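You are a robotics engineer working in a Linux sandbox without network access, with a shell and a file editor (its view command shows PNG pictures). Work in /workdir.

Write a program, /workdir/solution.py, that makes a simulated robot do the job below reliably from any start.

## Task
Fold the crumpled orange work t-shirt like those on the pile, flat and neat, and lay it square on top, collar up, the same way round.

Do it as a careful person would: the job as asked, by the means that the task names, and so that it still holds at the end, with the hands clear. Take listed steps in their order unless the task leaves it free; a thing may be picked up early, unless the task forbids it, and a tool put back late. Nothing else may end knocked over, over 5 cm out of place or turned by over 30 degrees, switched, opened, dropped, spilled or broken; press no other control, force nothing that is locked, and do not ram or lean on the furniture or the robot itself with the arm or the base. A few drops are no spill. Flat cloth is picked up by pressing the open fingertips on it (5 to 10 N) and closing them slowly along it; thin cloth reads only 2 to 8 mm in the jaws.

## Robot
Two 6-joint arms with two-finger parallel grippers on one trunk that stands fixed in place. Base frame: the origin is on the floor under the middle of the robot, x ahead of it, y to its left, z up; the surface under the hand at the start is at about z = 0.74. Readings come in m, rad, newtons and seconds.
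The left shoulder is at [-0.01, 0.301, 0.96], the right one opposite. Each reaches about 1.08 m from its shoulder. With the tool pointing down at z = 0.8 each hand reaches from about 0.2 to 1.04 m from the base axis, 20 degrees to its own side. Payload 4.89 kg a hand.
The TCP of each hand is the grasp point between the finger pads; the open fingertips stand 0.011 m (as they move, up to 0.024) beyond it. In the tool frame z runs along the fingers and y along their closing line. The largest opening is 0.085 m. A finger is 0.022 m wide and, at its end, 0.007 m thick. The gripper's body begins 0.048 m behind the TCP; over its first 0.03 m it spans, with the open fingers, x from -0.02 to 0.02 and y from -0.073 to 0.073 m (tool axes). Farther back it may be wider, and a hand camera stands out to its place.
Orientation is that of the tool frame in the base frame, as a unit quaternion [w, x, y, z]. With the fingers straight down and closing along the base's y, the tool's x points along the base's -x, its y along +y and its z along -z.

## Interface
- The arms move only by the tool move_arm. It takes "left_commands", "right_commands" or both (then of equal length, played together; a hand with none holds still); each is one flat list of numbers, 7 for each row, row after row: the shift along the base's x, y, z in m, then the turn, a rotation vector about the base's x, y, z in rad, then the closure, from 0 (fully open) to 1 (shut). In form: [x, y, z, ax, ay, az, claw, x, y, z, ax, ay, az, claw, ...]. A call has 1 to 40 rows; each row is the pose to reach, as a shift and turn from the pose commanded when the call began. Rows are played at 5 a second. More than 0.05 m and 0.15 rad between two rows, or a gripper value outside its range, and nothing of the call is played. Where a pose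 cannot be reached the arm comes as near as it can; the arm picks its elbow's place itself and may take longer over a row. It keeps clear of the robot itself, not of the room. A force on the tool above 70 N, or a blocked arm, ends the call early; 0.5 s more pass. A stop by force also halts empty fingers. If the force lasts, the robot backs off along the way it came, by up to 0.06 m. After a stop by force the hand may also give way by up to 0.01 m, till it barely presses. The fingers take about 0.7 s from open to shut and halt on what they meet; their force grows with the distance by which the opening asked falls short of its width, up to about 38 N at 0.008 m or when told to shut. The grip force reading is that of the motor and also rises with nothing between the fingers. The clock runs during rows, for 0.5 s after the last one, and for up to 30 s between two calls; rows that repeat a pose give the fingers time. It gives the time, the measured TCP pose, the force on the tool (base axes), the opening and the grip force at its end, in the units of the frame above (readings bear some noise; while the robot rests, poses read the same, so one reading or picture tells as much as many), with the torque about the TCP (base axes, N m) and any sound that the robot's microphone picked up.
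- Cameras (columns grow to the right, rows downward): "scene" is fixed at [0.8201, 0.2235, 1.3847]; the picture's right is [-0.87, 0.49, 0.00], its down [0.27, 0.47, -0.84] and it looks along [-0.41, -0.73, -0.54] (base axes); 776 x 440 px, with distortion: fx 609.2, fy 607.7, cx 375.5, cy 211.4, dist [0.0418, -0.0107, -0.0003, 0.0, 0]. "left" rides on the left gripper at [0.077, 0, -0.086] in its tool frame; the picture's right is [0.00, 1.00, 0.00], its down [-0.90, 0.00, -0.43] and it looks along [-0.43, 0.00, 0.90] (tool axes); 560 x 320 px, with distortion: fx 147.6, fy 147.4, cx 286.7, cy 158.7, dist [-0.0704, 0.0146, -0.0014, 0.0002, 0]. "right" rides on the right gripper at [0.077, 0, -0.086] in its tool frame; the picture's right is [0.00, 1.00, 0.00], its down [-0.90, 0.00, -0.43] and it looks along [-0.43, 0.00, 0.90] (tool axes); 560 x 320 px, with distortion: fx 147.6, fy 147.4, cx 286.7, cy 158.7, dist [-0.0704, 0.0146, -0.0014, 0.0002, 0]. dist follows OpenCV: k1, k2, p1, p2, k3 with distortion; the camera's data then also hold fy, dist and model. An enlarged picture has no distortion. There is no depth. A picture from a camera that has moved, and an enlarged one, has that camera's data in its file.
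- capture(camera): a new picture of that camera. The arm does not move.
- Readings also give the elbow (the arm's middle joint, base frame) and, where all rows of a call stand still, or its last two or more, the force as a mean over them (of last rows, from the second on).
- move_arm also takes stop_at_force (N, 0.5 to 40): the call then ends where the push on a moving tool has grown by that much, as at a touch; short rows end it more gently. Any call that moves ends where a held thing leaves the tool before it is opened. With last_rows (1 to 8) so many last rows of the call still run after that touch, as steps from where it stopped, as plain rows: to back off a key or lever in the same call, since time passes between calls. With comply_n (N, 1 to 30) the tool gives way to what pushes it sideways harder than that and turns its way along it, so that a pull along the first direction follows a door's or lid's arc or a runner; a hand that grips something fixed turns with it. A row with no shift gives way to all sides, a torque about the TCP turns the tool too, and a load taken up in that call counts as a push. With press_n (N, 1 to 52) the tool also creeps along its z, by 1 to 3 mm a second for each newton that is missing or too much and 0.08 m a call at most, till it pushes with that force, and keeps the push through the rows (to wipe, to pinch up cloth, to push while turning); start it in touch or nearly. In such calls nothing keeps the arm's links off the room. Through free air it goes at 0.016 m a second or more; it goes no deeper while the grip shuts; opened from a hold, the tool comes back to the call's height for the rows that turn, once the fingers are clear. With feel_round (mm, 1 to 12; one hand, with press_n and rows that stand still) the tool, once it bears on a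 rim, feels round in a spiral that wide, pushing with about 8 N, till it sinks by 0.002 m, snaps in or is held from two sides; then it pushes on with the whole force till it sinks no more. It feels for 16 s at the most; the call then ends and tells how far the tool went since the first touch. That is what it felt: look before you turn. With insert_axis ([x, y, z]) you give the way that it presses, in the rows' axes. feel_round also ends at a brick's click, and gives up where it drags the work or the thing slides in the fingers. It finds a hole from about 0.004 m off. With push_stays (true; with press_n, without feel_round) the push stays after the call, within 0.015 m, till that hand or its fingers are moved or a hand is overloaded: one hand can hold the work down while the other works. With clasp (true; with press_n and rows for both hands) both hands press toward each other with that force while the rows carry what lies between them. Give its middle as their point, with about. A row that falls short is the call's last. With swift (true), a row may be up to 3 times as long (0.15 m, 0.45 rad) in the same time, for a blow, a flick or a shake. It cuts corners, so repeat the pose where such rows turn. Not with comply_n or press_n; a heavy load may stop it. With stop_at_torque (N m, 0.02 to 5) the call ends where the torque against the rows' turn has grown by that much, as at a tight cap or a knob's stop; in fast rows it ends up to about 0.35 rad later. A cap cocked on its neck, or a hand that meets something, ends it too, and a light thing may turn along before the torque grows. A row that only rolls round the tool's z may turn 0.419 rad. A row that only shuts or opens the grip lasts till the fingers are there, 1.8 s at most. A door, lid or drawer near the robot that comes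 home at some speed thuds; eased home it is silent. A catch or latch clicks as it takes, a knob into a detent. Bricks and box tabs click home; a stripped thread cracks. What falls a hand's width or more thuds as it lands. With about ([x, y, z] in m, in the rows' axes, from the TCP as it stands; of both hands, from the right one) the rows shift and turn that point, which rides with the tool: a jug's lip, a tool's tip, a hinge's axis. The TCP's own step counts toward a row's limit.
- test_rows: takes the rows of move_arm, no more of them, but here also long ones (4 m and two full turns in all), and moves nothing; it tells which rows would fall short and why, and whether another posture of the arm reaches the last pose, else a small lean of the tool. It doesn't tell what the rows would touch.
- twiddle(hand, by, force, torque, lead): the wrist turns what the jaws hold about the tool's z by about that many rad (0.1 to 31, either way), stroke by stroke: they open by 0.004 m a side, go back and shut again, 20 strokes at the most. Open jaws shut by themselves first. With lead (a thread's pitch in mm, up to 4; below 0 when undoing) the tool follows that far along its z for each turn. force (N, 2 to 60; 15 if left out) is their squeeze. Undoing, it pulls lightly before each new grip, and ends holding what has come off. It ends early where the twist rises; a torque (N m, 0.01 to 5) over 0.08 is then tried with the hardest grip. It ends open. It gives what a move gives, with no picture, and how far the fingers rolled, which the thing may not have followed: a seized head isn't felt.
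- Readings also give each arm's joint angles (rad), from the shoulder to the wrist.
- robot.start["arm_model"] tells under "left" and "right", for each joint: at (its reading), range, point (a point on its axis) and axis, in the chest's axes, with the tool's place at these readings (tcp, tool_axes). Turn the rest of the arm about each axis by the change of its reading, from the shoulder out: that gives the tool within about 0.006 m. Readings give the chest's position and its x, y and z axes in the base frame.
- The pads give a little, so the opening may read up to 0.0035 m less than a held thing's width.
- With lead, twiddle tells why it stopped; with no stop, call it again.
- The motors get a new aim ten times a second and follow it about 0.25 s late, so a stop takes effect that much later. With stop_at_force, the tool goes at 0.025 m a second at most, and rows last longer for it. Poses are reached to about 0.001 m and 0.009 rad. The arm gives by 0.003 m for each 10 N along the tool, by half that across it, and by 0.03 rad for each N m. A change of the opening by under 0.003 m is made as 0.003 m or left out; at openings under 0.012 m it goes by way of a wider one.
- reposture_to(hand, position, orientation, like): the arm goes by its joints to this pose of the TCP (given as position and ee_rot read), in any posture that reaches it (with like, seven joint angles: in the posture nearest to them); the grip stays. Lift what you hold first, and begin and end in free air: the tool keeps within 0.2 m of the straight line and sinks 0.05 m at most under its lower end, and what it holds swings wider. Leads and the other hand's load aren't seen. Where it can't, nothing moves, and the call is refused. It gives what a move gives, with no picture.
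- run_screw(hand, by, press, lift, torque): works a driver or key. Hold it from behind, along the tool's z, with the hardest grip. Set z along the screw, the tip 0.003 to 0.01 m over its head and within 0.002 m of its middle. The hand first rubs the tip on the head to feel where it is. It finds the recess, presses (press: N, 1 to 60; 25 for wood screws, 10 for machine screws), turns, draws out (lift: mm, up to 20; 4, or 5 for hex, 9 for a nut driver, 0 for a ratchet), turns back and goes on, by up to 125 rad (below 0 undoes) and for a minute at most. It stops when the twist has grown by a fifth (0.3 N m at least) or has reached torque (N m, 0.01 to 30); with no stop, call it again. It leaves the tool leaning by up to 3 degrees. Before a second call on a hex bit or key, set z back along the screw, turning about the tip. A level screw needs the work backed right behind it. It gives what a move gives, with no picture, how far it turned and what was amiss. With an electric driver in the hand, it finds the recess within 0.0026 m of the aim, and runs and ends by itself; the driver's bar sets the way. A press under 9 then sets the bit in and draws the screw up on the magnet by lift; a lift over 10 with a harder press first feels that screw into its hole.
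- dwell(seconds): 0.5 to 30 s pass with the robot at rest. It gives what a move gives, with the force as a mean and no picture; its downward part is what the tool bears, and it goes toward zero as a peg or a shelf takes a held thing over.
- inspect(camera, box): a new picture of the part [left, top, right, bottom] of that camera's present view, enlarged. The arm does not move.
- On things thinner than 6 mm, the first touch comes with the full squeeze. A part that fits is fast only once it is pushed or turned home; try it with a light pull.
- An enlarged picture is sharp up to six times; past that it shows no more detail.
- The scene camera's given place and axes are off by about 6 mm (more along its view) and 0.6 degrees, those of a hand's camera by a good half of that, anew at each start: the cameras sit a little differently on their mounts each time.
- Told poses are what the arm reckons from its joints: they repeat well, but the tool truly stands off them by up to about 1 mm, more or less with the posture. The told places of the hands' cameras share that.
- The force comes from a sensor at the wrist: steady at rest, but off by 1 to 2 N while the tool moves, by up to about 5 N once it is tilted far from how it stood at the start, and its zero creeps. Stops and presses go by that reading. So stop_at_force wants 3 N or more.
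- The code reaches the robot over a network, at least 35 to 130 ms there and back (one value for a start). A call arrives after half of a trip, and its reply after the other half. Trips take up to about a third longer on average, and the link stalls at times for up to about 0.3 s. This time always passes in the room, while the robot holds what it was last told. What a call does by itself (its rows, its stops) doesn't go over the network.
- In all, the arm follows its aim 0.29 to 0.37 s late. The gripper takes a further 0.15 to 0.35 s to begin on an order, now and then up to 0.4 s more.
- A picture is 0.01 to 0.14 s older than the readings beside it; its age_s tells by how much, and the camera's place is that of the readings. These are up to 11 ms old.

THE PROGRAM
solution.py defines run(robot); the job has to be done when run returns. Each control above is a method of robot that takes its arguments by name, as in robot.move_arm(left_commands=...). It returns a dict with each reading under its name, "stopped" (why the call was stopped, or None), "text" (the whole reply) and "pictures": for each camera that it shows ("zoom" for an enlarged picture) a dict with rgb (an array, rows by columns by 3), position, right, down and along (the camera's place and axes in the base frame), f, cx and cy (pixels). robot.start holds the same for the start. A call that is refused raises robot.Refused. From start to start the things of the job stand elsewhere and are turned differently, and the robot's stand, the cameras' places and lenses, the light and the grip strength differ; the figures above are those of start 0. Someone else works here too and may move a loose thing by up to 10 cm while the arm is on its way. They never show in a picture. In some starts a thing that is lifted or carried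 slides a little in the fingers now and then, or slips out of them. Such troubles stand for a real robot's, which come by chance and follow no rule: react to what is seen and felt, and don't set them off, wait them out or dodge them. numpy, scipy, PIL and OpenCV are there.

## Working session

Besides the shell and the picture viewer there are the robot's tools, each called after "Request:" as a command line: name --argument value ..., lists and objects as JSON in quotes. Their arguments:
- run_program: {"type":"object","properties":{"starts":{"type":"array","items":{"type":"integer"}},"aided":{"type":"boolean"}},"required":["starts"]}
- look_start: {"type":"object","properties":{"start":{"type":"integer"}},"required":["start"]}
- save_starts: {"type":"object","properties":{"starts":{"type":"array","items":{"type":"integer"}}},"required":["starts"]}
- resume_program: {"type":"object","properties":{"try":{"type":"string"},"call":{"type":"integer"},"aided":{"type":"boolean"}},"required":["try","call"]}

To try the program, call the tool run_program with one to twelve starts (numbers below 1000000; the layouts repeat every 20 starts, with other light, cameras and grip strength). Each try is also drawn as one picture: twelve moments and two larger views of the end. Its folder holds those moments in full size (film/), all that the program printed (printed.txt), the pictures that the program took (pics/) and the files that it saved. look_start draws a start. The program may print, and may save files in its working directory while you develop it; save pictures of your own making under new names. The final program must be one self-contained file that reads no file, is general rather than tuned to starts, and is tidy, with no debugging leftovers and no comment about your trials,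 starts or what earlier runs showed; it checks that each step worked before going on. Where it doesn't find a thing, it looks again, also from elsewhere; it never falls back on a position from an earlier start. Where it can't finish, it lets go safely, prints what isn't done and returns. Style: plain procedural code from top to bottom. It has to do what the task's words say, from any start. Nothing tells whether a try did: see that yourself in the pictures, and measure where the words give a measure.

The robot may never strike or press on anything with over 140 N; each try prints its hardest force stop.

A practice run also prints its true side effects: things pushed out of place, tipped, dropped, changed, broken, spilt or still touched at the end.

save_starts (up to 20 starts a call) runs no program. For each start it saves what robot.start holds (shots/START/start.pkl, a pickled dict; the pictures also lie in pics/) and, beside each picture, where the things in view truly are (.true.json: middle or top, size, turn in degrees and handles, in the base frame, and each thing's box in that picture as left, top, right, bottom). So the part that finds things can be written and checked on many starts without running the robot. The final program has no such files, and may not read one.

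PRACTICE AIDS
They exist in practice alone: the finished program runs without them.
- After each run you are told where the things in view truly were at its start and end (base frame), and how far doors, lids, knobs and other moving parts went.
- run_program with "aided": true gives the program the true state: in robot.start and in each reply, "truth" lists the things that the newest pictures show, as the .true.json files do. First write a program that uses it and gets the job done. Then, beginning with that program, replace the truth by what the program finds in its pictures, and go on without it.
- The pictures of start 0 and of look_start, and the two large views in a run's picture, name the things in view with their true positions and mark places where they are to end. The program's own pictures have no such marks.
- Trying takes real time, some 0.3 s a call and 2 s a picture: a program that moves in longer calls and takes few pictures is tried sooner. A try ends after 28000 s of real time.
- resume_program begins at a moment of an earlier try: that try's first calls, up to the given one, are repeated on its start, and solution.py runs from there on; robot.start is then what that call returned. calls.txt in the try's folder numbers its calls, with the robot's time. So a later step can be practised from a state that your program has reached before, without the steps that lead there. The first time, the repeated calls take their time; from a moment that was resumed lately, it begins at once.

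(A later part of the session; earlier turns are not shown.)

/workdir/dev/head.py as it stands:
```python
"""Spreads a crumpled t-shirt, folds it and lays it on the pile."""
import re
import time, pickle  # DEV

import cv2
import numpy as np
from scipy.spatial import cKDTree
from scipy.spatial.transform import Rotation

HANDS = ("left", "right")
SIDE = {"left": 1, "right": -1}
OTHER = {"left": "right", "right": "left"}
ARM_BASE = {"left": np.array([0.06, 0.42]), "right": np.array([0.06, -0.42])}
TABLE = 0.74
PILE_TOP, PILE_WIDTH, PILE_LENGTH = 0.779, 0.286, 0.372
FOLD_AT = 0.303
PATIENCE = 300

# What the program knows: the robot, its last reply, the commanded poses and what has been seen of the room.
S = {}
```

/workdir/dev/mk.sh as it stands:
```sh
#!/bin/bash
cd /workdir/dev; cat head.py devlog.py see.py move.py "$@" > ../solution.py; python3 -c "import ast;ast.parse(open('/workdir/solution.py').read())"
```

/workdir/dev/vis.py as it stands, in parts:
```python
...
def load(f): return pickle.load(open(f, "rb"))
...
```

```bash
cd /workdir && cat dev/job.py
```

```text
# ---------------------------------------------------------------- looking

LIMIT = 3000  # DEV


def look(h, near, y, z, least_tilt=0):
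    """A picture from above that shows the table from x = near on; the other hand makes room unless it holds the shirt."""
    options = []
    for inward in np.arange(0, 0.31, 0.05):
        for tilt in range(least_tilt, 45, 4):
            rot = tool(0, tilt, 0)
            eye = [near + (z - TABLE) * np.tan(np.radians(21 - tilt)), y + inward * np.sign(ARM_BASE[h][1] - y), z]
            pos = eye - rot.apply([0.077, 0, -0.086])
            options.append((5000 * strain(h, pos, rot) + tilt + 100 * inward, pos, rot))
    goals = {h: [raised(h, 0.95), (*min(options, key=lambda option: option[0])[1:], 0.0), ()]}
    if S["claw"][OTHER[h]] < 1:
        goals[OTHER[h]] = parked(OTHER[h])
    go(goals)
    reply = S["robot"].capture(camera=h)  # DEV
    S["truth"] = truth(reply); return reply["pictures"][h]  # DEV
    return S["robot"].capture(camera=h)["pictures"][h]


def enlarge(h, pic, xy, margin):
    """An enlarged picture of the part of the table around these points."""
    low, high = np.min(xy, 0) - margin, np.max(xy, 0) + margin
    u, v = project(pic, [(x, y, TABLE) for x in (low[0], high[0]) for y in (low[1], high[1])])
    rows, cols = pic["rgb"].shape[:2]
    part = [np.clip(u.min(), 0, cols - 61), np.clip(v.min(), 0, rows - 61), np.clip(u.max(), 60, cols - 1), np.clip(v.max(), 60, rows - 1)]
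    return S["robot"].inspect(camera=h, box=[int(edge) for edge in part])["pictures"]["zoom"]


def survey():
    """Finds the pile, the table's front edge and the bin."""
    for h, near, y in (("right", 0.22, -0.45), ("right", 0.32, -0.75), ("right", 0.32, -0.1), ("left", 0.25, 0.3)):
        pic = look(h, near, y, 1.41)
        keep("survey", pic)  # DEV
        S["pile"] = pile_in(pic)
        if S["pile"] is not None:
            S["front"], S["bin"] = room_in(pic)
            found = cloth_in(pic)[1]
            S["shirt y"] = found[0][:, 1].mean() if found else S["pile"][1] + 0.5
            log("survey", S["pile"], S["front"], S["bin"], S["shirt y"])  # DEV
            return True
    return False


def look_at_pile():
    pic = look("right", S["pile"][0] - 0.25, S["pile"][1], 1.33)
    pic = enlarge("right", pic, place(S["pile"], FOLDED), 0.11)
    keep("pile", pic)  # DEV
    return pic


def find_pile():
    """Measures the pile's place and shade anew; tells whether it was seen."""
    for shift in (0, -0.08, 0.16):
        S["pile"][0] += shift
        pic = look_at_pile()
        seen = pile_in(pic, S["pile"])
        log("pile", S["pile"], seen)  # DEV
        if seen is not None:
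            S["pile"] = seen
            S["pile shade"] = np.median(shade(top_view(pic, PILE_TOP))[fill(place(seen, box(0.08, -0.15, 0.08)))])
            return True
    S["pile"][0] -= 0.08
    return False


def find_shirt(near=None):
    """The table's map and the shirt's outline, seen from above it; the outline is None if it isn't found."""
    places = [S["shirt y"]] + [S["pile"][1] + dy for dy in (0.3, 0.9, -0.1)]
    for tries_left in range(3, -1, -1):
        y = places.pop(0)
        hand = "left" if y > 0.05 else "right"
        pic = look(hand, max(0.22, S["front"] - 0.02), y, 1.36, 12) if near is None else look(hand, near, y, 1.3)
        moved = pile_in(pic)
        if moved is not None and 0.04 < np.linalg.norm(moved[:2] - S["pile"][:2]) < 0.14 and abs(moved[2] - S["pile"][2]) < 0.6:
            log("pile moved", moved)  # DEV
            S["pile"] = moved
        found = cloth_in(pic)[1]
        if not found:
            continue
        S["shirt y"] = (found[0][:, 1].min() + found[0][:, 1].max()) / 2
        if abs(S["shirt y"] - y) < 0.2 or not tries_left:
            pic = enlarge(hand, pic, found[0], 0.06)
            keep("shirt", pic)  # DEV
            view, closer = cloth_in(pic)
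            return view, (closer or found)[0]
        places.insert(0, S["shirt y"])
    return None, None


# ---------------------------------------------------------------- spreading

def pile_left():
    return S["pile"][1] + PILE_WIDTH / 2


def free_middle():
    """The y of the free table between the pile and the bin, as near to the robot's middle as may be."""
    return min(max(0, pile_left() + 0.45), S["bin"][1] - 0.3)


def take_heap(ring):
    """Closes a hand in the top of a heap; gives the hand and its yaw, or None."""
    middle = ring.mean(0)
    h = "left" if middle[1] > 0 else "right"
    go({h: [raised(h, 1.0), (np.r_[middle, 0.95], tool(), 0.0), (np.r_[middle, 0.83],), (None, None, 0.5), (None, None, 1.0), ()], OTHER[h]: parked(OTHER[h])})
    status("heap")  # DEV
    return (h, 0) if holds(h) else None


def take_spot(h, spot, level=TABLE):
    """Pinches the cloth with one hand; gives the hand and its yaw, or None."""
    rot, yaw, _ = pinch_pose(h, spot, wanted=-90 * SIDE[h])
    log("spot", h, spot, yaw)  # DEV
    held = pinch({h: (spot, rot)}, level)
    if held is False:
        let_go([h])
    return (h, yaw) if held else None


def take_end(ring, attempt):
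    """Pinches the shirt at its far end or, where that has not helped, at another."""
    for degrees in [(0, 20, 180, -20)[attempt % 4], 180, 80, -80]:
        spot = tip(ring, spin(np.radians(degrees)) @ [1, 0])
        h = "left" if spot[1] > 0 else "right"
        if reachable(h, spot):
            go({OTHER[h]: parked(OTHER[h])})
            return take_spot(h, spot)
    return None


def trail(h, yaw, hang, run, low):
    """Lets the shirt hang from one hand, then trails it toward that hand's side; gives about where its tail lies, or None."""
    x, y = max(0.52, S["front"] + 0.18), min(max(0, pile_left() + 0.3), S["bin"][1] - 0.1)
    up = np.r_[fingertip(h)[:2], max(fingertip(h)[2], 1.0)]
    go({h: sweep(h, [up, (x, y, TABLE + hang + 0.1)], yaw, 1.0) + [(), ()], OTHER[h]: parked(OTHER[h])})
    status("hung")  # DEV
    if holds(h):
        go({h: sweep(h, [(x, y, TABLE + hang), (x, y + SIDE[h] * run, TABLE + low)], yaw, 1.0)})
    S["shirt y"] = y + SIDE[h] * 0.15
    return np.array([x, y + SIDE[h] * 0.08]) if holds(h) else None


def take_tail(h, about):
    """Pinches the end of the shirt that the other hand trails; gives the hand and its yaw, or None."""
    for _ in range(2):
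        pic = look(h, about[0] - 0.24, about[1] + SIDE[h] * 0.18, 1.26)
        keep("tail", pic)  # DEV
        found = cloth_in(pic)[1]
        if not found or not holds(OTHER[h]):
            return None
        ring = min(found, key=lambda ring: np.linalg.norm(ring - about, axis=1).min())
        held = take_spot(h, tip(ring, np.array([0, SIDE[h]])))
        if held:
            return held
    return None


def unravel(held, passes, bunched=False):
    """Passes the held shirt from hand to hand by its lowest points, which leads to two opposite corners, and lays it out by them."""
    yaws = {}
    for left in range(passes - 1, -1, -1):
        if held is None:
            return False
        h, yaws[h] = held[0], held[1]
        about = trail(h, yaws[h], *((0.54, 0.45, 0.16) if bunched and left else (0.8, 0.55, 0.33)))
        held = None if about is None else take_tail(OTHER[h], about)
        if held and left:
            go({OTHER[h]: [raised(OTHER[h], 0.95)], h: [(S["pos"][h] - [0, SIDE[h] * 0.06, 0],)]})
            let_go([h], 0.0)
    if held is None:
        return False
    yaws[held[0]] = held[1]
    x, y = max(0.42, S["front"] + 0.06), free_middle()
    S["shirt y"] = y
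    line = {"length": np.linalg.norm(fingertip("left") - fingertip("right")) - 0.02, "yaw": yaws}
    go({h: sweep(h, [np.r_[fingertip(h)[:2], TABLE + 0.2]], yaws[h], 1.0) for h in HANDS})
    if not carry(line, [(x + 0.25, y, TABLE + z, 0, 0) for z in (0.3, 0.55, 0.55)]):
        return False
    line["length"] = tauten(0.85 - line["length"]) - 0.03
    log("stretch", line["length"])  # DEV
    return lay(line, 0.46, x + 0.46, x, y, 0.0)


def side_spots(fit, ring, s, by_sleeve=False):
    """The hem corner and the shoulder (or the top of the sleeve) of one side."""
    return [inset(ring, on_table(fit, uv), 0.009) for uv in ((s * 0.225, 0.02), (s * 0.255, 0.557) if by_sleeve else (s * 0.185, 0.598))]


def left_first(spots):
    return sorted(spots, key=lambda p: -p[1])


def clean_sides(fit, ring):
    """The sides whose hem corner and shoulder lie open and in reach, the nearer first."""
    sides = [s for s in (-1, 1) if shown(fit, s * 0.23, s * 0.25, 0.04, 0.33) > 0.55 and shown(fit, s * 0.07, s * 0.2, 0.6, 0.7) > 0.5
             and all(reachable(h, p) for h, p in zip(HANDS, left_first(side_spots(fit, ring, s))))]
    return sorted(sides, key=lambda s: place(fit["pose"], [s, 0])[0])


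def spread(fit, ring, s):
    """Lifts the shirt by one side and lays it out flat, away from the robot; taken by its near side, it is turned over."""
    turns_over = s * np.cos(fit["pose"][2]) < 0
    by_sleeve = turns_over and shown(fit, s * 0.2, s * 0.29, 0.54, 0.62) > 0.7 and on_table(fit, (s * 0.255, 0.557))[0] > S["front"] + 0.02
    hem, top = side_spots(fit, ring, s, by_sleeve)
    line = take_line(*left_first([hem, top]))
    if line is None:
        return False
    half, collar, drop = line["length"] / 2, 0.125 if by_sleeve else 0.085, 0.6 if by_sleeve else 0.56
    left, right, best = (half + collar, half + 0.02, -0.08) if top[1] > hem[1] else (half + 0.02, half + collar, 0.08)
    y = min(max(best, pile_left() + right + 0.03), S["bin"][1] - max(left + 0.015, half + (0.14 if line["yaw"]["left"] < 0 else 0.065)))
    x = max(0.87, S["front"] + 0.495) + 0.015 * by_sleeve
    S["shirt y"] = y + (left - right) / 2
    log("spread", s, "over", turns_over, "sleeve", by_sleeve, x, y)  # DEV
    return lift(line, np.array([0.5, y, TABLE + drop + 0.04, 0, 0.025])) and lay(line, drop, x - drop - 0.02, x, y, 0.025)


def set_down():
    """Puts down on the free table whatever a hand still holds, and opens both hands."""
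    holding = [h for h in HANDS if S["claw"][h] == 1 and holds(h)]
    low = all(fingertip(h)[2] < TABLE + 0.08 for h in holding)
    shut = [h for h in HANDS if S["claw"][h] > 0.5 and (low or h not in holding[:1])]
    if shut:
        let_go(shut, 0.2)
    if holding and not low:
        h = holding[0]
        x, y, _ = S["rot"][h].apply([-1, 0, 0]) * [1, 1, 0] + S["rot"][h].apply([0, 1, 0])[[1, 0, 2]] * [1, -1, 0]
        middle = np.array([max(0.52, S["front"] + 0.2), free_middle()])
        way = [np.r_[fingertip(h)[:2], 1.25], np.r_[middle, 1.55], np.r_[middle, 1.35], np.r_[middle + [0, SIDE[h] * 0.25], TABLE + 0.07]]
        go({h: sweep(h, way, np.degrees(np.arctan2(y, x)), 1.0), OTHER[h]: parked(OTHER[h])})
        let_go([h], 0.0)
        S["shirt y"] = middle[1]


# ---------------------------------------------------------------- folding

def fold_spots(fit, ring):
    """The two ends of the line that halves the shirt, the one for the left hand first."""
    q, spots = unplace(fit["pose"], ring), []
    for s in (-1, 1):
        v = unplace(fit["pose"], on_table(fit, [s * 0.24, FOLD_AT]))[1]
        spots.append(place(fit["pose"], [s * ((s * q[np.abs(q[:, 1] - v) < 0.01, 0]).max(initial=0) - 0.015), v]))
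    return spots


def lies_flat(fit, ring):
    edges = [shown(fit, s * 0.23, s * 0.25, 0.05, 0.34) for s in (-1, 1)] + [shown(fit, -0.22, 0.22, -0.01, 0.005), shown(fit, -0.18, 0.18, 0.6, 0.7)]
    lengths = np.linalg.norm(on_table(fit, [(-0.15, 0.632), (0.15, 0.632)]) - on_table(fit, [(-0.15, 0), (0.15, 0)]), axis=1)
    width = np.linalg.norm(np.subtract(*fold_spots(fit, ring)))
    log("  edges", np.array(edges), "lengths", lengths, "width", width)  # DEV
    return fit["score"] > 1.4 and min(edges) > 0.6 and area(ring) > 0.275 and lengths.min() > 0.605 and width > 0.385


def pile_stand():
    """The y at which both hands reach all of the pile's top."""
    return max(S["pile"][1], ARM_BASE["left"][1] + 0.13 - np.sqrt(1.03 ** 2 - (S["pile"][0] + 0.11 - ARM_BASE["left"][0]) ** 2))


def look_at_half(pose):
    S["shirt y"] = pose[1]
    ring = find_shirt(pose[0] - 0.07)[1]
    if S["truth"]: log("  truth", unplace(pose, np.array(S["truth"]["own_corners"] + [S["truth"]["neck"]])[:, :2]))  # DEV
    return None if ring is None else halved(ring, pose)


def fold_in_half(line):
    """Lifts the shirt by its middle and lays it down doubled, beside where the pile will stand; gives its measures, or None."""
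    y = max(pile_stand() + 0.43, min(pile_stand() + 0.48, S["bin"][1] - 0.3))
    before_bin = y > S["bin"][1] - 0.27
    x = max(0.32, S["front"] + 0.035) if before_bin else max(0.42, S["front"] + 0.04)
    x_from = min(x + 0.44, S["bin"][0] - 0.01 if before_bin else 2, ARM_BASE["right"][0] + np.sqrt(1.06 ** 2 - (y - 0.23 - ARM_BASE["right"][1]) ** 2))
    S["shirt y"] = y
    if not lift(line, np.array([np.clip(x + 0.25, 0.5, 0.72), y, TABLE + 0.46, 0, 0.01])):
        return None
    taut = tauten(0.5 - line["length"]) - 0.008 - line["length"]
    log("taut", line["length"], taut, "from", x_from - x)  # DEV
    return look_at_half(np.array([x - 0.012, y, -np.pi / 2])) if lay(line, 0.38, x_from, x, y, taut) else None


def push_pile(goal):
    """Slides the pile along the table to this place with the right hand's parted fingers, low against its side."""
    shift = goal - S["pile"][:2]
    s = np.sign(shift[1])
    rot = tool(np.degrees(S["pile"][2]) + 90 + 90 * s)
    touch = place(S["pile"], [s * (PILE_WIDTH / 2 + 0.013), -0.015])

    def at(xy, back, z):
        return np.r_[xy - [0, s * back], z + fingertips(0)], rot, 0.0

    go({"right": [raised("right", 0.95), at(touch, 0.045, 0.93), at(touch, 0.04, 0.77), ()]})
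    go({"right": [at(touch, 0.03, TABLE + 0.007)]}, stop_at_force=10)
    low = max(TABLE + 0.007, S["pos"]["right"][2] - fingertips(0))
    go({"right": [at(touch, 0, low), at(touch + shift, 0, low), ()]}, step=0.016)
    status("pushed")  # DEV
    go({"right": [at(touch + shift, 0.035, low + 0.006), at(touch + shift, 0.05, 0.93)]})
    S["pile"][:2] = goal


def return_pile():
    """Pushes the pile back to where it stood; tells whether its outline is there."""
    for pushes_left in (2, 1, 0):
        if abs(S["pile"][1] - S["home"][1]) > 0.015:
            push_pile(S["home"][:2])
        outlines = blobs(orange(top_view(look_at_pile(), PILE_TOP - 0.009)), 0.07)
        if not outlines:
            return False
        u, v = unplace(S["home"], min(outlines, key=lambda ring: np.linalg.norm(ring.mean(0) - S["home"][:2]))).T
        off = np.array([-u.min(), u.max(), -v.min()]) - [PILE_WIDTH / 2, PILE_WIDTH / 2, PILE_LENGTH / 2]
        log("home", S["home"], off)  # DEV
        if not 0.03 < off[0] < 0.2 or not pushes_left:
            return np.abs(off).max() < 0.035
        S["pile"][1] = S["home"][1] + off[0]


def fold_onto_pile(half):
    """Lifts the doubled shirt by its right crease and lays it on the pile so that both sides are turned under."""
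    near, far = 0.016, 0.641 - half["length"]
    line = take_line(place(half["pose"], [0.138, far]), place(half["pose"], [0.138, near]), claw=0.48)
    if line is None:
        return False

    def at(u, z, more=0.012):
        v = (near + far - half["length"]) / 2 + 0.003
        return np.array([*place(S["pile"], [u, v]), PILE_TOP + z, np.degrees(S["pile"][2]), more])

    up = np.r_[line["middle"] + [0, 0.03], at(0, 0.5)[2:]]
    if not lift(line, up) or not carry(line, between(up, at(0.12, 0.53), 3) + [at(0.12, 0.51)] * 2):
        return False
    status("hanging")  # DEV
    shot("scene", "hang")  # DEV
    r = S["robot"].capture(camera="right"); keep("hangr", r["pictures"]["right"]); log("  truth", truth(r) and truth(r)["own_corners"])  # DEV
    under = between(at(0.12, 0.51), at(-0.08, 0.27), 3) + [at(-0.26, 0.26), at(-0.18, 0.275)]
    over = between(at(-0.18, 0.275), at(0.108, 0.045), 4) + [at(0.128, 0.025, 0)] * 2
    if not carry(line, under + over, step=0.03):
        return False
    status("down")  # DEV
    let_go(HANDS)
    go({h: [raised(h, 1.0)] for h in HANDS})
    return True


def stack(half):
    """Draws the pile within reach of both hands, folds the doubled shirt onto it and pushes it back.

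    Gives what is amiss, and a spot of the shirt if it lies on the pile."""
    if not find_pile():
        return ["the pile was not found"], None
    S.setdefault("home", S["pile"].copy())
    if pile_stand() > S["pile"][1] + 0.01:
        push_pile(np.array([S["home"][0], pile_stand()]))
        find_pile()
    for _ in range(2):
        half = half and look_at_half(half["pose"])
        laid = half and fold_onto_pile(half)
        set_down()
        if laid:
            break
    view, ring = on_pile(look_at_pile())
    if S["truth"]: log("  truth", unplace(S["pile"], np.array(S["truth"]["own_corners"] + [S["truth"]["neck"]])[:, :2]), S["truth"]["top_z"])  # DEV
    amiss = faults(view, ring)
    spot = None if ring is None else unplace(S["pile"], inset(ring, place(S["pile"], [0.09, 0.1]), 0.025))
    if not return_pile():
        amiss.append("the pile is not in its place")
    log("AMISS", amiss)  # DEV
    return amiss, None if spot is None else place(S["pile"], spot)


def fold_shirt():
    """Works on the shirt, one step after each look, till it lies neatly on the pile; gives what is amiss in the end."""
    amiss, unravels, spreads, misses, in_heap = ["the shirt is not folded"], 0, 0, 0, True
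    while S["last"]["clock"] < PATIENCE:
        view, ring = find_shirt()
        if ring is None:
            return ["the shirt was not found"]
        fit = fit_shirt(ring)
        front_up = len(lettering(view, fill(ring) & fill(on_table(fit, box(0.12, 0.4, 0.56))))) * RES ** 2 > 4e-4
        sides = clean_sides(fit, ring) if fit["score"] > 1.15 and area(ring) > 0.17 and spreads < 5 else []
        status("LOOK")  # DEV
        log("  fit", S["n"], fit["pose"], "score", fit["score"], "area", area(ring), "print", int(front_up), "sides", sides)  # DEV
        if lies_flat(fit, ring) and front_up and misses < 2:
            line = take_line(*fold_spots(fit, ring))
            misses = 0 if line else misses + 1
            half = line and fold_in_half(line)
            if half:
                amiss, spot = stack(half)
                if not amiss or S["last"]["clock"] > PATIENCE - 250:
                    return amiss
                if spot is not None:
                    unravel(take_spot("right", spot, PILE_TOP + 0.008), 2)
            unravels, spreads = int(bool(half) and spot is not None), 0
        elif sides:
            spread(fit, ring, sides[0])
            spreads, misses = spreads + 1, 0
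        elif in_heap and np.ptp(ring, axis=0).max() < 0.36:
            held = take_heap(ring)
            in_heap, misses = held is None and misses < 1, misses + (held is None)
            unravels = int(unravel(held, 2, bunched=True))
        else:
            done = unravel(take_end(ring, max(0, unravels - 1) + misses), 1 if unravels and not spreads and unravels % 3 else 2)
            unravels, spreads, misses = (unravels + 1, 0, 0) if done else (0, 0, misses + 1)
        set_down()
    return amiss


def run(robot):
    begin(robot)
    try:
        amiss = fold_shirt() if survey() else ["the pile was not found"]
    except robot.Refused as refusal:
        amiss = [f"a move was refused ({refusal})"]
        for h in HANDS:
            adopt_pose(h)
        set_down()
    go({h: parked(h) for h in HANDS})
    status("END")  # DEV
    print("Not done: " + "; ".join(amiss) + "." if amiss else "The shirt lies folded on the pile.")
```

```bash
cd /workdir && cat dev/fake.py dev/lg.py dev/pk.py dev/cs.py dev/vis.py; ls runs | tail -30; nproc
```

```text
# smoke test: a fake robot that replays stored pictures
import pickle, numpy as np, glob, os
from scipy.spatial.transform import Rotation as R
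os.chdir('/tmp')
src=open('/workdir/solution.py').read(); G={}; exec(src,G)
L=lambda f: pickle.load(open('/workdir/runs/'+f,'rb'))
class Rb:
    Refused=RuntimeError
    def __init__(s):
        s.start=pickle.load(open('/workdir/shots/11/start.pkl','rb')); s.st={k:v for k,v in s.start.items() if k!='pictures'}; s.st['stopped']=None
        heap=L('016_start13/p02_right.pkl'); diag=L('005_start11/l5.pkl'); flat=L('015_start11/p01_b.pkl'); half=L('015_start11/p02_h.pkl'); pile=L('016_start13/p04_pile.pkl')
        s.q=[heap,heap,heap,L('005_start11/r1.pkl'),L('005_start11/l3.pkl'),diag,diag,flat,flat,half,half,pile,pile,pile,pile,half,half]+[pile]*20
    def dwell(s,**k): return dict(s.st)
    def move_arm(s,**k):
        for h in ('left','right'):
            if h+'_commands' in k:
                r=np.array(k[h+'_commands']).reshape(-1,7); assert len(r)<=40
                d=np.diff(np.vstack([np.zeros(7),r]),axis=0); assert np.linalg.norm(d[:,:3],axis=1).max()<0.0501
                w,x,y,z=s.st[h+'_ee_rot']; q=(R.from_rotvec(r[-1,3:6])*R.from_quat([x,y,z,w])).as_quat()
                s.st[h+'_ee_rot']=q[[3,0,1,2]].tolist(); s.st[h+'_position']=(s.st[h+'_position']+r[-1,:3]).tolist(); s.st[h+'_gripper_width']=max(0.004,0.085*(1-r[-1,6])); s.st['clock']+=0.2*len(r)
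        return dict(s.st)
    def capture(s,camera): return {'pictures':{camera:s.q.pop(0)}}
    def inspect(s,camera,box): return {'pictures':{'zoom':s.q.pop(0)}}
G['run'](Rb())
import sys,glob,re
for d in sorted(glob.glob(f'/workdir/runs/{sys.argv[1]}*')):
    print('==',d.split('/')[-1]); out=[]
    for l in open(d+'/log.txt'):
        l=l.strip()
        if l.startswith('fit'):
            m=re.match(r'fit (\d+) \[.*, (\S+)\] score (\S+) area (\S+) print (\S+) sides (.*)',l); out.append(f'\n #{m[1]} th{float(m[2])*57.3%360:.0f} s{float(m[3]):.2f} A{m[4]} pr{float(m[5]):.0f} {m[6]}')
        elif l.startswith('edges'): out.append(' e'+''.join(str(min(9,int(float(x)*10))) for x in re.findall(r'[\d.]+',l)))
        elif l.startswith('stretch'): out.append(' L'+l.split()[2]+'>'+l.split()[4])
        elif l.startswith('! stopped'):
            if 'the force' not in l or '70' in l: out.append(' STOP:'+l[10:50])
        elif l.startswith('!'): out.append(' !'+l[2:12])
        elif l.startswith('[pinched]'): out.append(' p('+','.join(w for w in re.findall(r'w(0\.0\d*)',l) if float(w)<0.03)+')')
        elif l.startswith('[pinch not'): out.append(' NOTREACHED')
        elif l.startswith('half'): out.append(' H'+re.sub(r"[' ]",'',l[4:]))
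        elif l.startswith('pile') or l.startswith('PACKET'): out.append(' '+l)
    print(''.join(out)[1:]); print('  ',[l for l in open(d+'/log.txt') if l.startswith('[')][-1][:45])
"""packet sheet: pk.py run starts -> half-folded, pile before, packet, end"""
import sys,glob,os,re
from vis import *
rows=[]
for s in sys.argv[2].split(','):
    d=f'/workdir/runs/{sys.argv[1]}_start{s}'
    for l in [l for l in open(d+'/log.txt') if l.startswith('PACKET')]:
        n=int(l.split()[1]); px,py,th=eval(l[l.index('['):]); ims=[]
        for k,z in ((n-1,0.745),(n-2,0.777),(n,0.79),(n+1,0.79)):
            f=glob.glob(d+f'/p{k:02d}_*.pkl')
            if not f: ims.append(np.zeros((400,440,3),np.uint8)); continue
            p=load(f[0]); cx,cy=px,py; res=0.0013
            if k in(n-1,n+1):
                o=ortho(p,z=z,res=0.004,grid=False).astype(float); m=(o[...,0]>1.7*o[...,1])&(o[...,0]>50); r,c=np.nonzero(m); cx,cy=1.3-np.median(r)*.004,1.3-np.median(c)*.004
                if k==n-1: res=0.0017
            im=ortho(p,z=z,x0=cx-res*200,x1=cx+res*201,y0=cy-res*220,y1=cy+res*221,res=res)[:400,:440].copy()
            if k in(n-2,n):
                c,sn=np.cos(th),np.sin(th); P=[(px+c*u-sn*v,py+sn*u+c*v) for u,v in((-.143,-.186),(.143,-.186),(.143,.186),(-.143,.186))]
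                cv2.polylines(im,[np.array([((cy+res*221-y)/res,(cx+res*201-x)/res) for x,y in P]).round().astype(np.int32)],True,(0,0,255))
            cv2.putText(im,f'{s}:{k}',(40,392),0,0.6,(255,255,255)); ims.append(im)
        rows.append(np.hstack(ims))
save('/workdir/pics/o1.png',np.vstack(rows))
"""contact sheet: cs.py run starts pattern [max]"""
import sys,glob,os
from vis import *
run=sys.argv[1]; pat=sys.argv[3].split(','); mx=int(sys.argv[4]) if len(sys.argv)>4 else 7; skip=int(sys.argv[5]) if len(sys.argv)>5 else 1
rows=[]
for s in sys.argv[2].split(','):
    fs=[f for f in sorted(glob.glob(f'/workdir/runs/{run}_start{s}/p[0-9]*_*.pkl')) if any(p in os.path.basename(f) for p in pat)][skip:skip+mx]
    ims=[]
    for f in fs:
        p=load(f); c=p["position"]+p["along"]*(0.745-p["position"][2])/p["along"][2]
        cy=c[1]; im=ortho(p,x0=0.2,x1=1.1,y0=cy-0.52,y1=cy+0.52,res=0.004,grid=False)[:224,:258].copy()
        cv2.putText(im,f"{s}:{os.path.basename(f)[1:3]} y{cy:.2f}",(3,218),0,0.45,(255,255,255)); ims.append(im)
    ims+=[np.zeros((224,258,3),np.uint8)]*(-len(ims)%7)
    rows+=[np.hstack(ims[i:i+7]) for i in range(0,len(ims),7)]
save('/workdir/pics/o1.png',np.vstack(rows))
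import numpy as np, cv2, pickle
def project(p, P):
    d = np.asarray(P, float) - p["position"]
    z = d @ p["along"]; zz = np.where(z > 1e-3, z, 1e-3)
    x = d @ p["right"] / zz; y = d @ p["down"] / zz
    ok = z > 1e-3
    if "dist" in p:
        k1, k2, p1, p2, k3 = p["dist"]
        r2 = x * x + y * y
        ok = ok & (r2 < 6)
        g = 1 + k1 * r2 + k2 * r2 ** 2 + k3 * r2 ** 3
        x, y = x * g + 2 * p1 * x * y + p2 * (r2 + 2 * x * x), y * g + p1 * (r2 + 2 * y * y) + 2 * p2 * x * y
    u = p["f"] * x + p["cx"]; v = p.get("fy", p["f"]) * y + p["cy"]
    return np.where(ok, u, -1e3), np.where(ok, v, -1e3)
def ortho(p, z=0.742, x0=0.1, x1=1.3, y0=-1.3, y1=1.3, res=0.002, grid=True):
    xs = np.arange(x1, x0, -res); ys = np.arange(y1, y0, -res)
    X, Y = np.meshgrid(xs, ys, indexing="ij")
    u, v = project(p, np.stack([X, Y, np.full_like(X, z)], -1))
    im = cv2.remap(np.ascontiguousarray(p["rgb"]), u.astype(np.float32), v.astype(np.float32), cv2.INTER_CUBIC)
    if grid:
        for x in np.arange(np.ceil(x0*10)/10, x1, 0.1):
            r = int(round((x1 - x) / res)); cv2.line(im, (0, r), (8, r), (0,255,255)); cv2.putText(im, f"{x:.1f}", (10, r+4), 0, 0.35, (0,255,255))
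            for y in np.arange(np.ceil(y0*10)/10, y1, 0.1):
                cv2.circle(im, (int(round((y1 - y) / res)), r), 1, (0,255,255), -1)
        for y in np.arange(np.ceil(y0*10)/10, y1, 0.1):
            c = int(round((y1 - y) / res)); cv2.putText(im, f"{y:.1f}", (c-10, 10), 0, 0.35, (0,255,255))
    return im
def load(f): return pickle.load(open(f, "rb"))
def save(f, im): cv2.imwrite(f, np.ascontiguousarray(im[..., ::-1]))
012_start11
013_start11
014_start11
015_start11
016_start0
016_start1
016_start10
016_start12
016_start13
016_start14
016_start19
016_start3
016_start4
016_start6
016_start7
016_start8
017_start20
017_start21
017_start23
017_start24
017_start27
017_start28
017_start30
017_start31
017_start32
017_start33
017_start34
017_start39
018_start11
019_start11
2
```

```bash
cd /workdir && cat > dev/fake.py <<'EOF'
# smoke test: a fake robot that replays stored pictures
import pickle, numpy as np, glob, os, sys, time
from scipy.spatial.transform import Rotation as R
os.chdir('/tmp')
src=open('/workdir/solution.py').read(); G={}; exec(src,G)
L=lambda f: pickle.load(open('/workdir/runs/'+f,'rb'))
class Rb:
    Refused=RuntimeError
    def __init__(s):
        s.start=pickle.load(open('/workdir/shots/11/start.pkl','rb')); s.st={k:v for k,v in s.start.items() if k!='pictures'}; s.st['stopped']=None
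        heap=L('016_start13/p02_right.pkl'); diag=L('005_start11/l5.pkl'); flat=L('015_start11/p01_b.pkl'); half=L('015_start11/p02_h.pkl'); pile=L('016_start13/p04_pile.pkl')
        s.q={'survey':[heap],'find_shirt':[heap,heap,diag,diag,flat,flat]+[half]*40,'take_tail':[L('005_start11/r1.pkl'),L('005_start11/l3.pkl')]*9,'look_at_pile':[pile]*99}
    def nxt(s):
        f=sys._getframe()
        while f.f_code.co_name not in s.q: f=f.f_back
        return s.q[f.f_code.co_name].pop(0) if f else None
    def dwell(s,**k): return dict(s.st)
    def test_rows(s,**k):
        for v in k.values(): assert len(v)<=280 and len(v)%7==0
        assert len({len(v) for v in k.values()})==1
        return {'text':'every row is in reach'}
    def move_arm(s,**k):
        assert len({len(v) for n,v in k.items() if 'commands' in n})==1
        for h in ('left','right'):
            if h+'_commands' in k:
                r=np.array(k[h+'_commands']).reshape(-1,7); assert len(r)<=40
                d=np.diff(np.vstack([np.zeros(7),r]),axis=0); assert np.linalg.norm(d[:,:3],axis=1).max()<0.0501
                rr=R.from_rotvec(np.vstack([np.zeros(3),r[:,3:6]])); assert (rr[1:]*rr[:-1].inv()).magnitude().max()<0.15
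                w,x,y,z=s.st[h+'_ee_rot']; q=(R.from_rotvec(r[-1,3:6])*R.from_quat([x,y,z,w])).as_quat()
                s.st[h+'_ee_rot']=q[[3,0,1,2]].tolist(); s.st[h+'_position']=(s.st[h+'_position']+r[-1,:3]).tolist(); s.st[h+'_gripper_width']=max(0.004,0.085*(1-r[-1,6]))
        s.st['clock']+=0.2*len(r)+0.6
        return dict(s.st)
    def capture(s,camera):
        try: return {'pictures':{camera:s.nxt()}}
        except AttributeError: return {'pictures':{camera:None}}
    def inspect(s,camera,box): return {'pictures':{'zoom':s.nxt()}}
t=time.process_time(); G['run'](Rb()); print(time.process_time()-t)
EOF
dev/mk.sh job.py && python3 dev/fake.py; cut -c1-220 /tmp/log.txt | head -120
```

```text
Not done: the shirt is not folded.
10.99480463
survey [0.568, -0.377, -1.563] 0.29 [0.714, 0.668] 0.201
[LOOK] real 1 call 6 clk 6.000000000000001 stop None | l [0.46139612366804283, 0.20084976525821596, 1.2918885065298602] F[0.0, 0.0, 0.0] w0.085 g0.1 | r [0.42, -0.6200000000000001, 1.15] F[0.0, 0.0, 0.0] w0.085 g0.1
  fit 2 [0.009, 0.035, 5.035] score 0.584 area 0.052 print 0 sides []
  edges [0.0, 0.0, 0.0, 0.596] lengths [0.63, 0.627] width 0.03
[heap] real 1 call 7 clk 9.600000000000001 stop None | l [0.5465586854460086, 0.2008497652582153, 0.83] F[0.0, 0.0, 0.0] w0.004 g0.1 | r [0.42, -0.6200000000000001, 1.15] F[0.0, 0.0, 0.0] w0.085 g0.1
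[hung] real 1 call 8 clk 13.600000000000001 stop None | l [0.5170232656284761, 0.06872497806158911, 1.4037045201742835] F[0.0, 0.0, 0.0] w0.004 g0.1 | r [0.42, -0.6200000000000001, 1.15] F[0.0, 0.0, 0.0] w0.085 g0.1
spot right [0.457, 0.068] 90
[pinched] real 1 call 15 clk 29.0 stop None | l [0.52, 0.5164370148214159, 0.924] F[0.0, 0.0, 0.0] w0.004 g0.1 | r [0.4570887772194291, 0.06765494137353438, 0.7681755535444518] F[0.0, 0.0, 0.0] w0.004 g0.1
[hung] real 1 call 18 clk 36.4 stop None | l [0.42, 0.62, 1.15] F[0.0, 0.0, 0.0] w0.085 g0.1 | r [0.5049355544964658, 0.05050678895037444, 1.6497616794338192] F[0.0, 0.0, 0.0] w0.004 g0.1
spot left [0.433, 0.073] -90
[pinched] real 2 call 25 clk 51.199999999999996 stop None | l [0.43314058355437685, 0.07292307692307703, 0.7681755535444518] F[0.0, 0.0, 0.0] w0.004 g0.1 | r [0.52, -0.4835629851785841, 1.094] F[0.0, 0.0, 0.0] w0.004 g0.
[taut] real 2 call 28 clk 58.99999999999999 stop None | l [0.6699999999999999, 0.6414370148214159, 1.314] F[0.0, 0.0, 0.0] w0.004 g0.1 | r [0.6666777400001165, -0.21031178814066132, 1.3137045201742834] F[0.0, 0.0, 0.0] w
stretch 0.82
[hanging] real 2 call 29 clk 61.39999999999999 stop None | l [0.8716594190341309, 0.6243372530696228, 1.2324059302359327] F[0.0, 0.0, 0.0] w0.004 g0.1 | r [0.8705904903342688, -0.1961613525927809, 1.2319250909834223] F[0
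[down] real 2 call 30 clk 65.39999999999999 stop None | l [0.42, 0.6264370148214159, 0.78] F[0.0, 0.0, 0.0] w0.004 g0.1 | r [0.42, -0.19356298517858403, 0.78] F[0.0, 0.0, 0.0] w0.004 g0.1
[LOOK] real 3 call 34 clk 70.39999999999999 stop None | l [0.46139612366804283, 0.21643701482141597, 1.2918885065298602] F[0.0, 0.0, 0.0] w0.085 g0.1 | r [0.42, -0.62, 1.15] F[0.0, 0.0, 0.0] w0.085 g0.1
  fit 5 [0.164, 0.311, 3.985] score 1.621 area 0.216 print 0 sides [-1]
  edges [1.0, 0.0, 0.048, 0.93] lengths [0.622, 0.62] width 0.342
take [0.33, 0.47] [0.726, 0.054] 43.589 -1.0 [[90, 0], [90, 0]]
[pinched] real 3 call 38 clk 78.8 stop None | l [0.33646167614992906, 0.46321197656977164, 0.7707466777383325] F[0.0, 0.0, 0.0] w0.004 g0.1 | r [0.726, 0.05400000000000005, 0.7681755535444518] F[0.0, 0.0, 0.0] w0.004 g0.
spread -1 over False sleeve False 0.87 0.169
[hanging] real 3 call 40 clk 85.4 stop None | l [0.2899999999999999, 0.46828185896994656, 1.334] F[0.0, 0.0, 0.0] w0.004 g0.1 | r [0.2899999999999999, -0.13106298517858406, 1.334] F[0.0, 0.0, 0.0] w0.004 g0.1
[down] real 3 call 41 clk 90.4 stop None | l [0.87, 0.45578185896994655, 0.78] F[0.0, 0.0, 0.0] w0.004 g0.1 | r [0.87, -0.11856298517858405, 0.78] F[0.0, 0.0, 0.0] w0.004 g0.1
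[LOOK] real 4 call 45 clk 96.0 stop None | l [0.46139612366804283, 0.13610943689568128, 1.2918885065298602] F[0.0, 0.0, 0.0] w0.085 g0.1 | r [0.42, -0.6200000000000001, 1.15] F[0.0, 0.0, 0.0] w0.085 g0.1
  fit 6 [0.678, 0.395, 3.199] score 1.222 area 0.295 print 1 sides [1, -1]
  edges [1.0, 1.0, 1.0, 0.86] lengths [0.634, 0.596] width 0.422
take [0.454, 0.362] [0.452, -0.19] -0.208 -1.0 [[90, 0], [90, 0]]
[pinched] real 4 call 49 clk 103.4 stop None | l [0.45400000000000007, 0.362, 0.7681755535444518] F[0.0, 0.0, 0.0] w0.004 g0.1 | r [0.45200000000000007, -0.19000000000000006, 0.7681755535444518] F[0.0, 0.0, 0.0] w0.004 g
spread 1 over True sleeve True 0.885 0.197
[hanging] real 4 call 51 clk 109.60000000000001 stop None | l [0.265, 0.4859406379979309, 1.3739999999999999] F[0.0, 0.0, 0.0] w0.004 g0.1 | r [0.265, -0.09106298517858408, 1.3739999999999999] F[0.0, 0.0, 0.0] w0.004 g0.
[down] real 4 call 52 clk 114.60000000000001 stop None | l [0.885, 0.4734406379979309, 0.78] F[0.0, 0.0, 0.0] w0.004 g0.1 | r [0.885, -0.07856298517858407, 0.78] F[0.0, 0.0, 0.0] w0.004 g0.1
[LOOK] real 5 call 56 clk 120.4 stop None | l [0.46139612366804283, 0.14493882640967343, 1.2918885065298602] F[0.0, 0.0, 0.0] w0.085 g0.1 | r [0.42, -0.62, 1.15] F[0.0, 0.0, 0.0] w0.085 g0.1
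  fit 7 [0.093, 0.2, 4.788] score 1.227 area 0.156 print 1 sides []
  edges [0.073, 0.195, 0.0, 1.0] lengths [0.618, 0.615] width 0.201
spot left [0.737, 0.169] -90
[pinched] real 5 call 61 clk 128.8 stop None | l [0.7374793388429768, 0.16893801652892587, 0.7681755535444518] F[0.0, 0.0, 0.0] w0.004 g0.1 | r [0.42, -0.62, 1.15] F[0.0, 0.0, 0.0] w0.085 g0.1
[hung] real 5 call 62 clk 134.20000000000002 stop None | l [0.5040412436904708, 0.07870315725736096, 1.6530713368403607] F[0.0, 0.0, 0.0] w0.004 g0.1 | r [0.42, -0.62, 1.15] F[0.0, 0.0, 0.0] w0.085 g0.1
spot right [0.457, 0.068] 90
[pinched] real 5 call 69 clk 149.60000000000002 stop None | l [0.52, 0.616437014821416, 1.094] F[0.0, 0.0, 0.0] w0.004 g0.1 | r [0.4570887772194291, 0.06765494137353449, 0.7681755535444518] F[0.0, 0.0, 0.0] w0.004 g0.1
[hung] real 5 call 72 clk 158.20000000000002 stop None | l [0.42, 0.62, 1.15] F[0.0, 0.0, 0.0] w0.085 g0.1 | r [0.5049355544964658, 0.05050678895037444, 1.6497616794338192] F[0.0, 0.0, 0.0] w0.004 g0.1
spot left [0.433, 0.073] -90
[pinched] real 6 call 79 clk 173.00000000000003 stop None | l [0.43314058355437685, 0.07292307692307703, 0.7681755535444518] F[0.0, 0.0, 0.0] w0.004 g0.1 | r [0.52, -0.4835629851785841, 1.094] F[0.0, 0.0, 0.0] w0.004 g0.
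[taut] real 6 call 82 clk 180.80000000000004 stop None | l [0.6699999999999999, 0.6414370148214159, 1.314] F[0.0, 0.0, 0.0] w0.004 g0.1 | r [0.6666777400001165, -0.21031178814066132, 1.3137045201742834] F[0.0, 0.0, 0.0] 
stretch 0.82
[hanging] real 6 call 83 clk 183.20000000000005 stop None | l [0.8716594190341309, 0.6243372530696228, 1.2324059302359327] F[0.0, 0.0, 0.0] w0.004 g0.1 | r [0.8705904903342688, -0.1961613525927809, 1.2319250909834223] F[
[down] real 6 call 84 clk 187.20000000000005 stop None | l [0.42, 0.6264370148214159, 0.78] F[0.0, 0.0, 0.0] w0.004 g0.1 | r [0.42, -0.19356298517858403, 0.78] F[0.0, 0.0, 0.0] w0.004 g0.1
[LOOK] real 6 call 88 clk 192.20000000000005 stop None | l [0.46139612366804283, 0.21643701482141597, 1.2918885065298602] F[0.0, 0.0, 0.0] w0.085 g0.1 | r [0.42, -0.62, 1.15] F[0.0, 0.0, 0.0] w0.085 g0.1
  fit 10 [0.093, 0.2, 4.788] score 1.227 area 0.156 print 1 sides []
  edges [0.073, 0.195, 0.0, 1.0] lengths [0.618, 0.615] width 0.201
spot left [0.733, 0.321] -90
[pinched] real 7 call 93 clk 200.60000000000005 stop None | l [0.7326270783847991, 0.32122090261282665, 0.7681755535444518] F[0.0, 0.0, 0.0] w0.004 g0.1 | r [0.42, -0.62, 1.15] F[0.0, 0.0, 0.0] w0.085 g0.1
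[hung] real 7 call 94 clk 206.00000000000006 stop None | l [0.5040412436904708, 0.07870315725736096, 1.6530713368403607] F[0.0, 0.0, 0.0] w0.004 g0.1 | r [0.42, -0.62, 1.15] F[0.0, 0.0, 0.0] w0.085 g0.1
spot right [0.457, 0.068] 90
[pinched] real 7 call 101 clk 221.40000000000006 stop None | l [0.52, 0.616437014821416, 1.094] F[0.0, 0.0, 0.0] w0.004 g0.1 | r [0.4570887772194291, 0.06765494137353449, 0.7681755535444518] F[0.0, 0.0, 0.0] w0.004 g0.1
[taut] real 7 call 104 clk 228.20000000000007 stop None | l [0.6699999999999999, 0.6414370148214159, 1.314] F[0.0, 0.0, 0.0] w0.004 g0.1 | r [0.6666882798247458, -0.21033166626566852, 1.3137045201742834] F[0.0, 0.0, 0.0]
stretch 0.82
[hanging] real 7 call 105 clk 230.60000000000008 stop None | l [0.8716594190341309, 0.6243372530696228, 1.2324059302359327] F[0.0, 0.0, 0.0] w0.004 g0.1 | r [0.8705904903342688, -0.19616135259278084, 1.2319250909834223] 
[down] real 7 call 106 clk 234.60000000000008 stop None | l [0.42, 0.6264370148214159, 0.78] F[0.0, 0.0, 0.0] w0.004 g0.1 | r [0.42, -0.19356298517858397, 0.78] F[0.0, 0.0, 0.0] w0.004 g0.1
[LOOK] real 8 call 110 clk 239.60000000000008 stop None | l [0.46139612366804283, 0.21643701482141597, 1.2918885065298602] F[0.0, 0.0, 0.0] w0.085 g0.1 | r [0.42, -0.62, 1.15] F[0.0, 0.0, 0.0] w0.085 g0.1
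  fit 12 [0.093, 0.2, 4.788] score 1.227 area 0.156 print 1 sides []
  edges [0.073, 0.195, 0.0, 1.0] lengths [0.618, 0.615] width 0.201
spot left [0.421, 0.436] -90
[pinched] real 8 call 115 clk 248.00000000000009 stop None | l [0.42078078078078107, 0.4355255255255255, 0.7681755535444518] F[0.0, 0.0, 0.0] w0.004 g0.1 | r [0.42, -0.62, 1.15] F[0.0, 0.0, 0.0] w0.085 g0.1
[hung] real 8 call 116 clk 253.60000000000008 stop None | l [0.5040412436904708, 0.07870315725736099, 1.6530713368403607] F[0.0, 0.0, 0.0] w0.004 g0.1 | r [0.42, -0.62, 1.15] F[0.0, 0.0, 0.0] w0.085 g0.1
spot right [0.462, -0.199] 90
[pinched] real 8 call 123 clk 269.00000000000006 stop None | l [0.52, 0.616437014821416, 1.094] F[0.0, 0.0, 0.0] w0.004 g0.1 | r [0.4619643435980546, -0.19893354943273828, 0.7681755535444518] F[0.0, 0.0, 0.0] w0.004 g0.1
[hung] real 8 call 126 clk 277.8 stop None | l [0.42, 0.62, 1.15] F[0.0, 0.0, 0.0] w0.085 g0.1 | r [0.5049355544964658, 0.05050678895037444, 1.6497616794338192] F[0.0, 0.0, 0.0] w0.004 g0.1
spot left [0.517, 0.724] -90
[pinched] real 8 call 133 clk 292.79999999999995 stop None | l [0.5169196428571433, 0.7244285714285708, 0.7681755535444518] F[0.0, 0.0, 0.0] w0.004 g0.1 | r [0.52, -0.4835629851785841, 1.094] F[0.0, 0.0, 0.0] w0.004 g0.1
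[taut] real 8 call 136 clk 298.4 stop None | l [0.6648525317594628, 0.831042858387247, 1.3131822198309377] F[0.0, 0.0, 0.0] w0.004 g0.1 | r [0.6699999999999999, -0.40164564545266185, 1.314] F[0.0, 0.0, 0.0] w0.004 g0.1
stretch 1.206
[hanging] real 8 call 137 clk 300.79999999999995 stop None | l [0.8682491839629142, 0.8137944528939773, 1.2301280936306902] F[0.0, 0.0, 0.0] w0.004 g0.1 | r [0.8725897199052967, -0.3869470663179957, 1.2328253563910836] F
[down] real 8 call 138 clk 304.79999999999995 stop None | l [0.42, 0.8195196750954937, 0.78] F[0.0, 0.0, 0.0] w0.004 g0.1 | r [0.42, -0.3866456454526618, 0.78] F[0.0, 0.0, 0.0] w0.004 g0.1
[END] real 8 call 140 clk 309.59999999999997 stop None | l [0.42, 0.62, 1.15] F[0.0, 0.0, 0.0] w0.085 g0.1 | r [0.42, -0.62, 1.15] F[0.0, 0.0, 0.0] w0.085 g0.1
```

```bash
cd /workdir && sed -e "s/^t=time.process_time.*/G['lies_flat']=lambda f,r: G['area'](r)>0.28\nho=G['halved']\nG['halved']=lambda r,p: ho(r,p) or {'pose':p,'length':0.365}\nG['PATIENCE']=500\nG['run'](Rb())/" -e "s/flat,flat\]+\[half\]\*40/flat,flat]+[half]*4+[flat,flat]+[half]*40/" dev/fake.py > /tmp/fake2.py && python3 /tmp/fake2.py; cut -c1-200 /tmp/log.txt | sed -n 20,75p
```

```text
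Not done: it is not on the pile.
[hanging] real 3 call 40 clk 85.4 stop None | l [0.2899999999999999, 0.46828185896994656, 1.334] F[0.0, 0.0, 0.0] w0.004 g0.1 | r [0.2899999999999999, -0.13106298517858406, 1.334] F[0.0, 0.0, 0.0] w0.
[down] real 3 call 41 clk 90.4 stop None | l [0.87, 0.45578185896994655, 0.78] F[0.0, 0.0, 0.0] w0.004 g0.1 | r [0.87, -0.11856298517858405, 0.78] F[0.0, 0.0, 0.0] w0.004 g0.1
[LOOK] real 4 call 45 clk 96.0 stop None | l [0.46139612366804283, 0.13610943689568128, 1.2918885065298602] F[0.0, 0.0, 0.0] w0.085 g0.1 | r [0.42, -0.6200000000000001, 1.15] F[0.0, 0.0, 0.0] w0.085 g
  fit 6 [0.678, 0.395, 3.199] score 1.222 area 0.295 print 1 sides [1, -1]
take [0.896, 0.095] [0.474, 0.075] -87.272 -1.0 [[90, 0], [90, 0]]
[pinched] real 4 call 49 clk 104.2 stop None | l [0.8955956725158636, 0.09524175746002125, 0.7681755535444518] F[0.0, 0.0, 0.0] w0.004 g0.1 | r [0.47449552388898986, 0.07517735795664893, 0.76817555354
[taut] real 4 call 51 clk 109.0 stop None | l [0.6699999999999999, 0.4611224980200552, 1.224] F[0.0, 0.0, 0.0] w0.004 g0.1 | r [0.6689577929960221, -0.04957857165893308, 1.2239671088341098] F[0.0, 0.0
taut 0.422 0.08 from 0.44
[hanging] real 4 call 52 clk 111.2 stop None | l [0.8574940134382733, 0.45700621241858524, 1.1538685254888388] F[0.0, 0.0, 0.0] w0.004 g0.1 | r [0.8522127592156667, -0.04852896349957321, 1.15240593023
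[down] real 4 call 53 clk 115.2 stop None | l [0.42, 0.4421224980200552, 0.78] F[0.0, 0.0, 0.0] w0.004 g0.1 | r [0.42, -0.029877501979944765, 0.78] F[0.0, 0.0, 0.0] w0.004 g0.1
half [0.415, 0.255, -1.609] length 0.346 rough 0.002 sides 0.261 -0.2 shoulders 0.323 collar 1.0
pile [0.568, -0.377, -1.563] [0.571, -0.375, -1.555]
[pushed] real 5 call 63 clk 131.0 stop None | l [0.42, 0.62, 1.15] F[0.0, 0.0, 0.0] w0.085 g0.1 | r [0.5582441434290283, -0.4281694591755878, 0.7568015133609981] F[0.0, 0.0, 0.0] w0.085 g0.1
pile [0.571, -0.272, -1.555] [0.571, -0.375, -1.555]
half [0.415, 0.255, -1.609] length 0.346 rough 0.002 sides 0.261 -0.2 shoulders 0.323 collar 1.0
take [0.684, 0.068] [0.424, 0.068] -90.0 -1.0 [[90, 0], [90, 0]]
[pinched] real 6 call 74 clk 147.20000000000002 stop None | l [0.6839999999999999, 0.06812249802005524, 0.7673186377652315] F[0.0, 0.0, 0.0] w0.004 g0.1 | r [0.424, 0.06812249802005521, 0.767318637765
[hanging] real 6 call 76 clk 154.8 stop None | l [0.6617632179345939, -0.4738083943375569, 1.2902560629498308] F[0.0, 0.0, 0.0] w0.004 g0.1 | r [0.40318371774742245, -0.4980753865599544, 1.31300000000
  truth None
[down] real 6 call 79 clk 163.4 stop None | l [0.6578173027409616, -0.4844460123686123, 0.8160000000000001] F[0.0, 0.0, 0.0] w0.004 g0.1 | r [0.4093119328752871, -0.5059776001325308, 0.828000000000000
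home [0.571, -0.375, -1.555] [-0.001, -0.0, -0.001]
AMISS ['it is not on the pile']
[LOOK] real 7 call 90 clk 175.8 stop None | l [0.46139612366804283, 0.20999999999999985, 1.2918885065298602] F[0.0, 0.0, 0.0] w0.085 g0.1 | r [0.42, -0.62, 1.15] F[0.0, 0.0, 0.0] w0.085 g0.1
  fit 15 [0.679, 0.395, 3.201] score 1.198 area 0.295 print 1 sides [1, -1]
take [0.896, 0.096] [0.474, 0.076] -87.197 -1.0 [[90, 0], [90, 0]]
[pinched] real 7 call 94 clk 184.00000000000003 stop None | l [0.8955626758447945, 0.09616437765455388, 0.7681755535444518] F[0.0, 0.0, 0.0] w0.004 g0.1 | r [0.47445455703026407, 0.07554814736134097, 
[taut] real 7 call 96 clk 188.80000000000004 stop None | l [0.6699999999999999, 0.4630521326151176, 1.224] F[0.0, 0.0, 0.0] w0.004 g0.1 | r [0.6689593063698657, -0.04765118161204926, 1.223967108834109
taut 0.422 0.08 from 0.44
[hanging] real 7 call 97 clk 191.00000000000003 stop None | l [0.8574943005463586, 0.458929816480921, 1.1538685254888388] F[0.0, 0.0, 0.0] w0.004 g0.1 | r [0.852219987725282, -0.04661470515982522, 1.1
[down] real 7 call 98 clk 195.00000000000003 stop None | l [0.42, 0.44405213261511756, 0.78] F[0.0, 0.0, 0.0] w0.004 g0.1 | r [0.42, -0.027947867384882426, 0.78] F[0.0, 0.0, 0.0] w0.004 g0.1
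half [0.415, 0.255, -1.608] length 0.346 rough 0.002 sides 0.261 -0.201 shoulders 0.322 collar 1.0
pile [0.571, -0.375, -1.555] [0.571, -0.375, -1.555]
[pushed] real 8 call 108 clk 211.00000000000003 stop None | l [0.42, 0.62, 1.15] F[0.0, 0.0, 0.0] w0.085 g0.1 | r [0.5582441434290283, -0.4281694591755878, 0.7568015133609981] F[0.0, 0.0, 0.0] w0.085 
pile [0.571, -0.272, -1.555] [0.571, -0.375, -1.555]
half [0.415, 0.255, -1.608] length 0.346 rough 0.002 sides 0.261 -0.201 shoulders 0.322 collar 1.0
take [0.684, 0.07] [0.424, 0.07] -90.0 -1.0 [[90, 0], [90, 0]]
[pinched] real 8 call 119 clk 227.20000000000005 stop None | l [0.6839999999999999, 0.07005213261511758, 0.7673186377652315] F[0.0, 0.0, 0.0] w0.004 g0.1 | r [0.424, 0.07005213261511756, 0.76731863776
[hanging] real 8 call 121 clk 234.80000000000004 stop None | l [0.6617632179345939, -0.47380839433755684, 1.2902560629498308] F[0.0, 0.0, 0.0] w0.004 g0.1 | r [0.40318371774742245, -0.4980753865599544
  truth None
[down] real 8 call 124 clk 243.40000000000003 stop None | l [0.6578173027409616, -0.48444601236861223, 0.8160000000000001] F[0.0, 0.0, 0.0] w0.004 g0.1 | r [0.4093119328752871, -0.5059776001325308, 0.
home [0.571, -0.375, -1.555] [-0.001, -0.0, -0.001]
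AMISS ['it is not on the pile']
[END] real 9 call 133 clk 255.00000000000003 stop None | l [0.42, 0.6199999999999999, 1.15] F[0.0, 0.0, 0.0] w0.085 g0.1 | r [0.42, -0.62, 1.15] F[0.0, 0.0, 0.0] w0.085 g0.1
```

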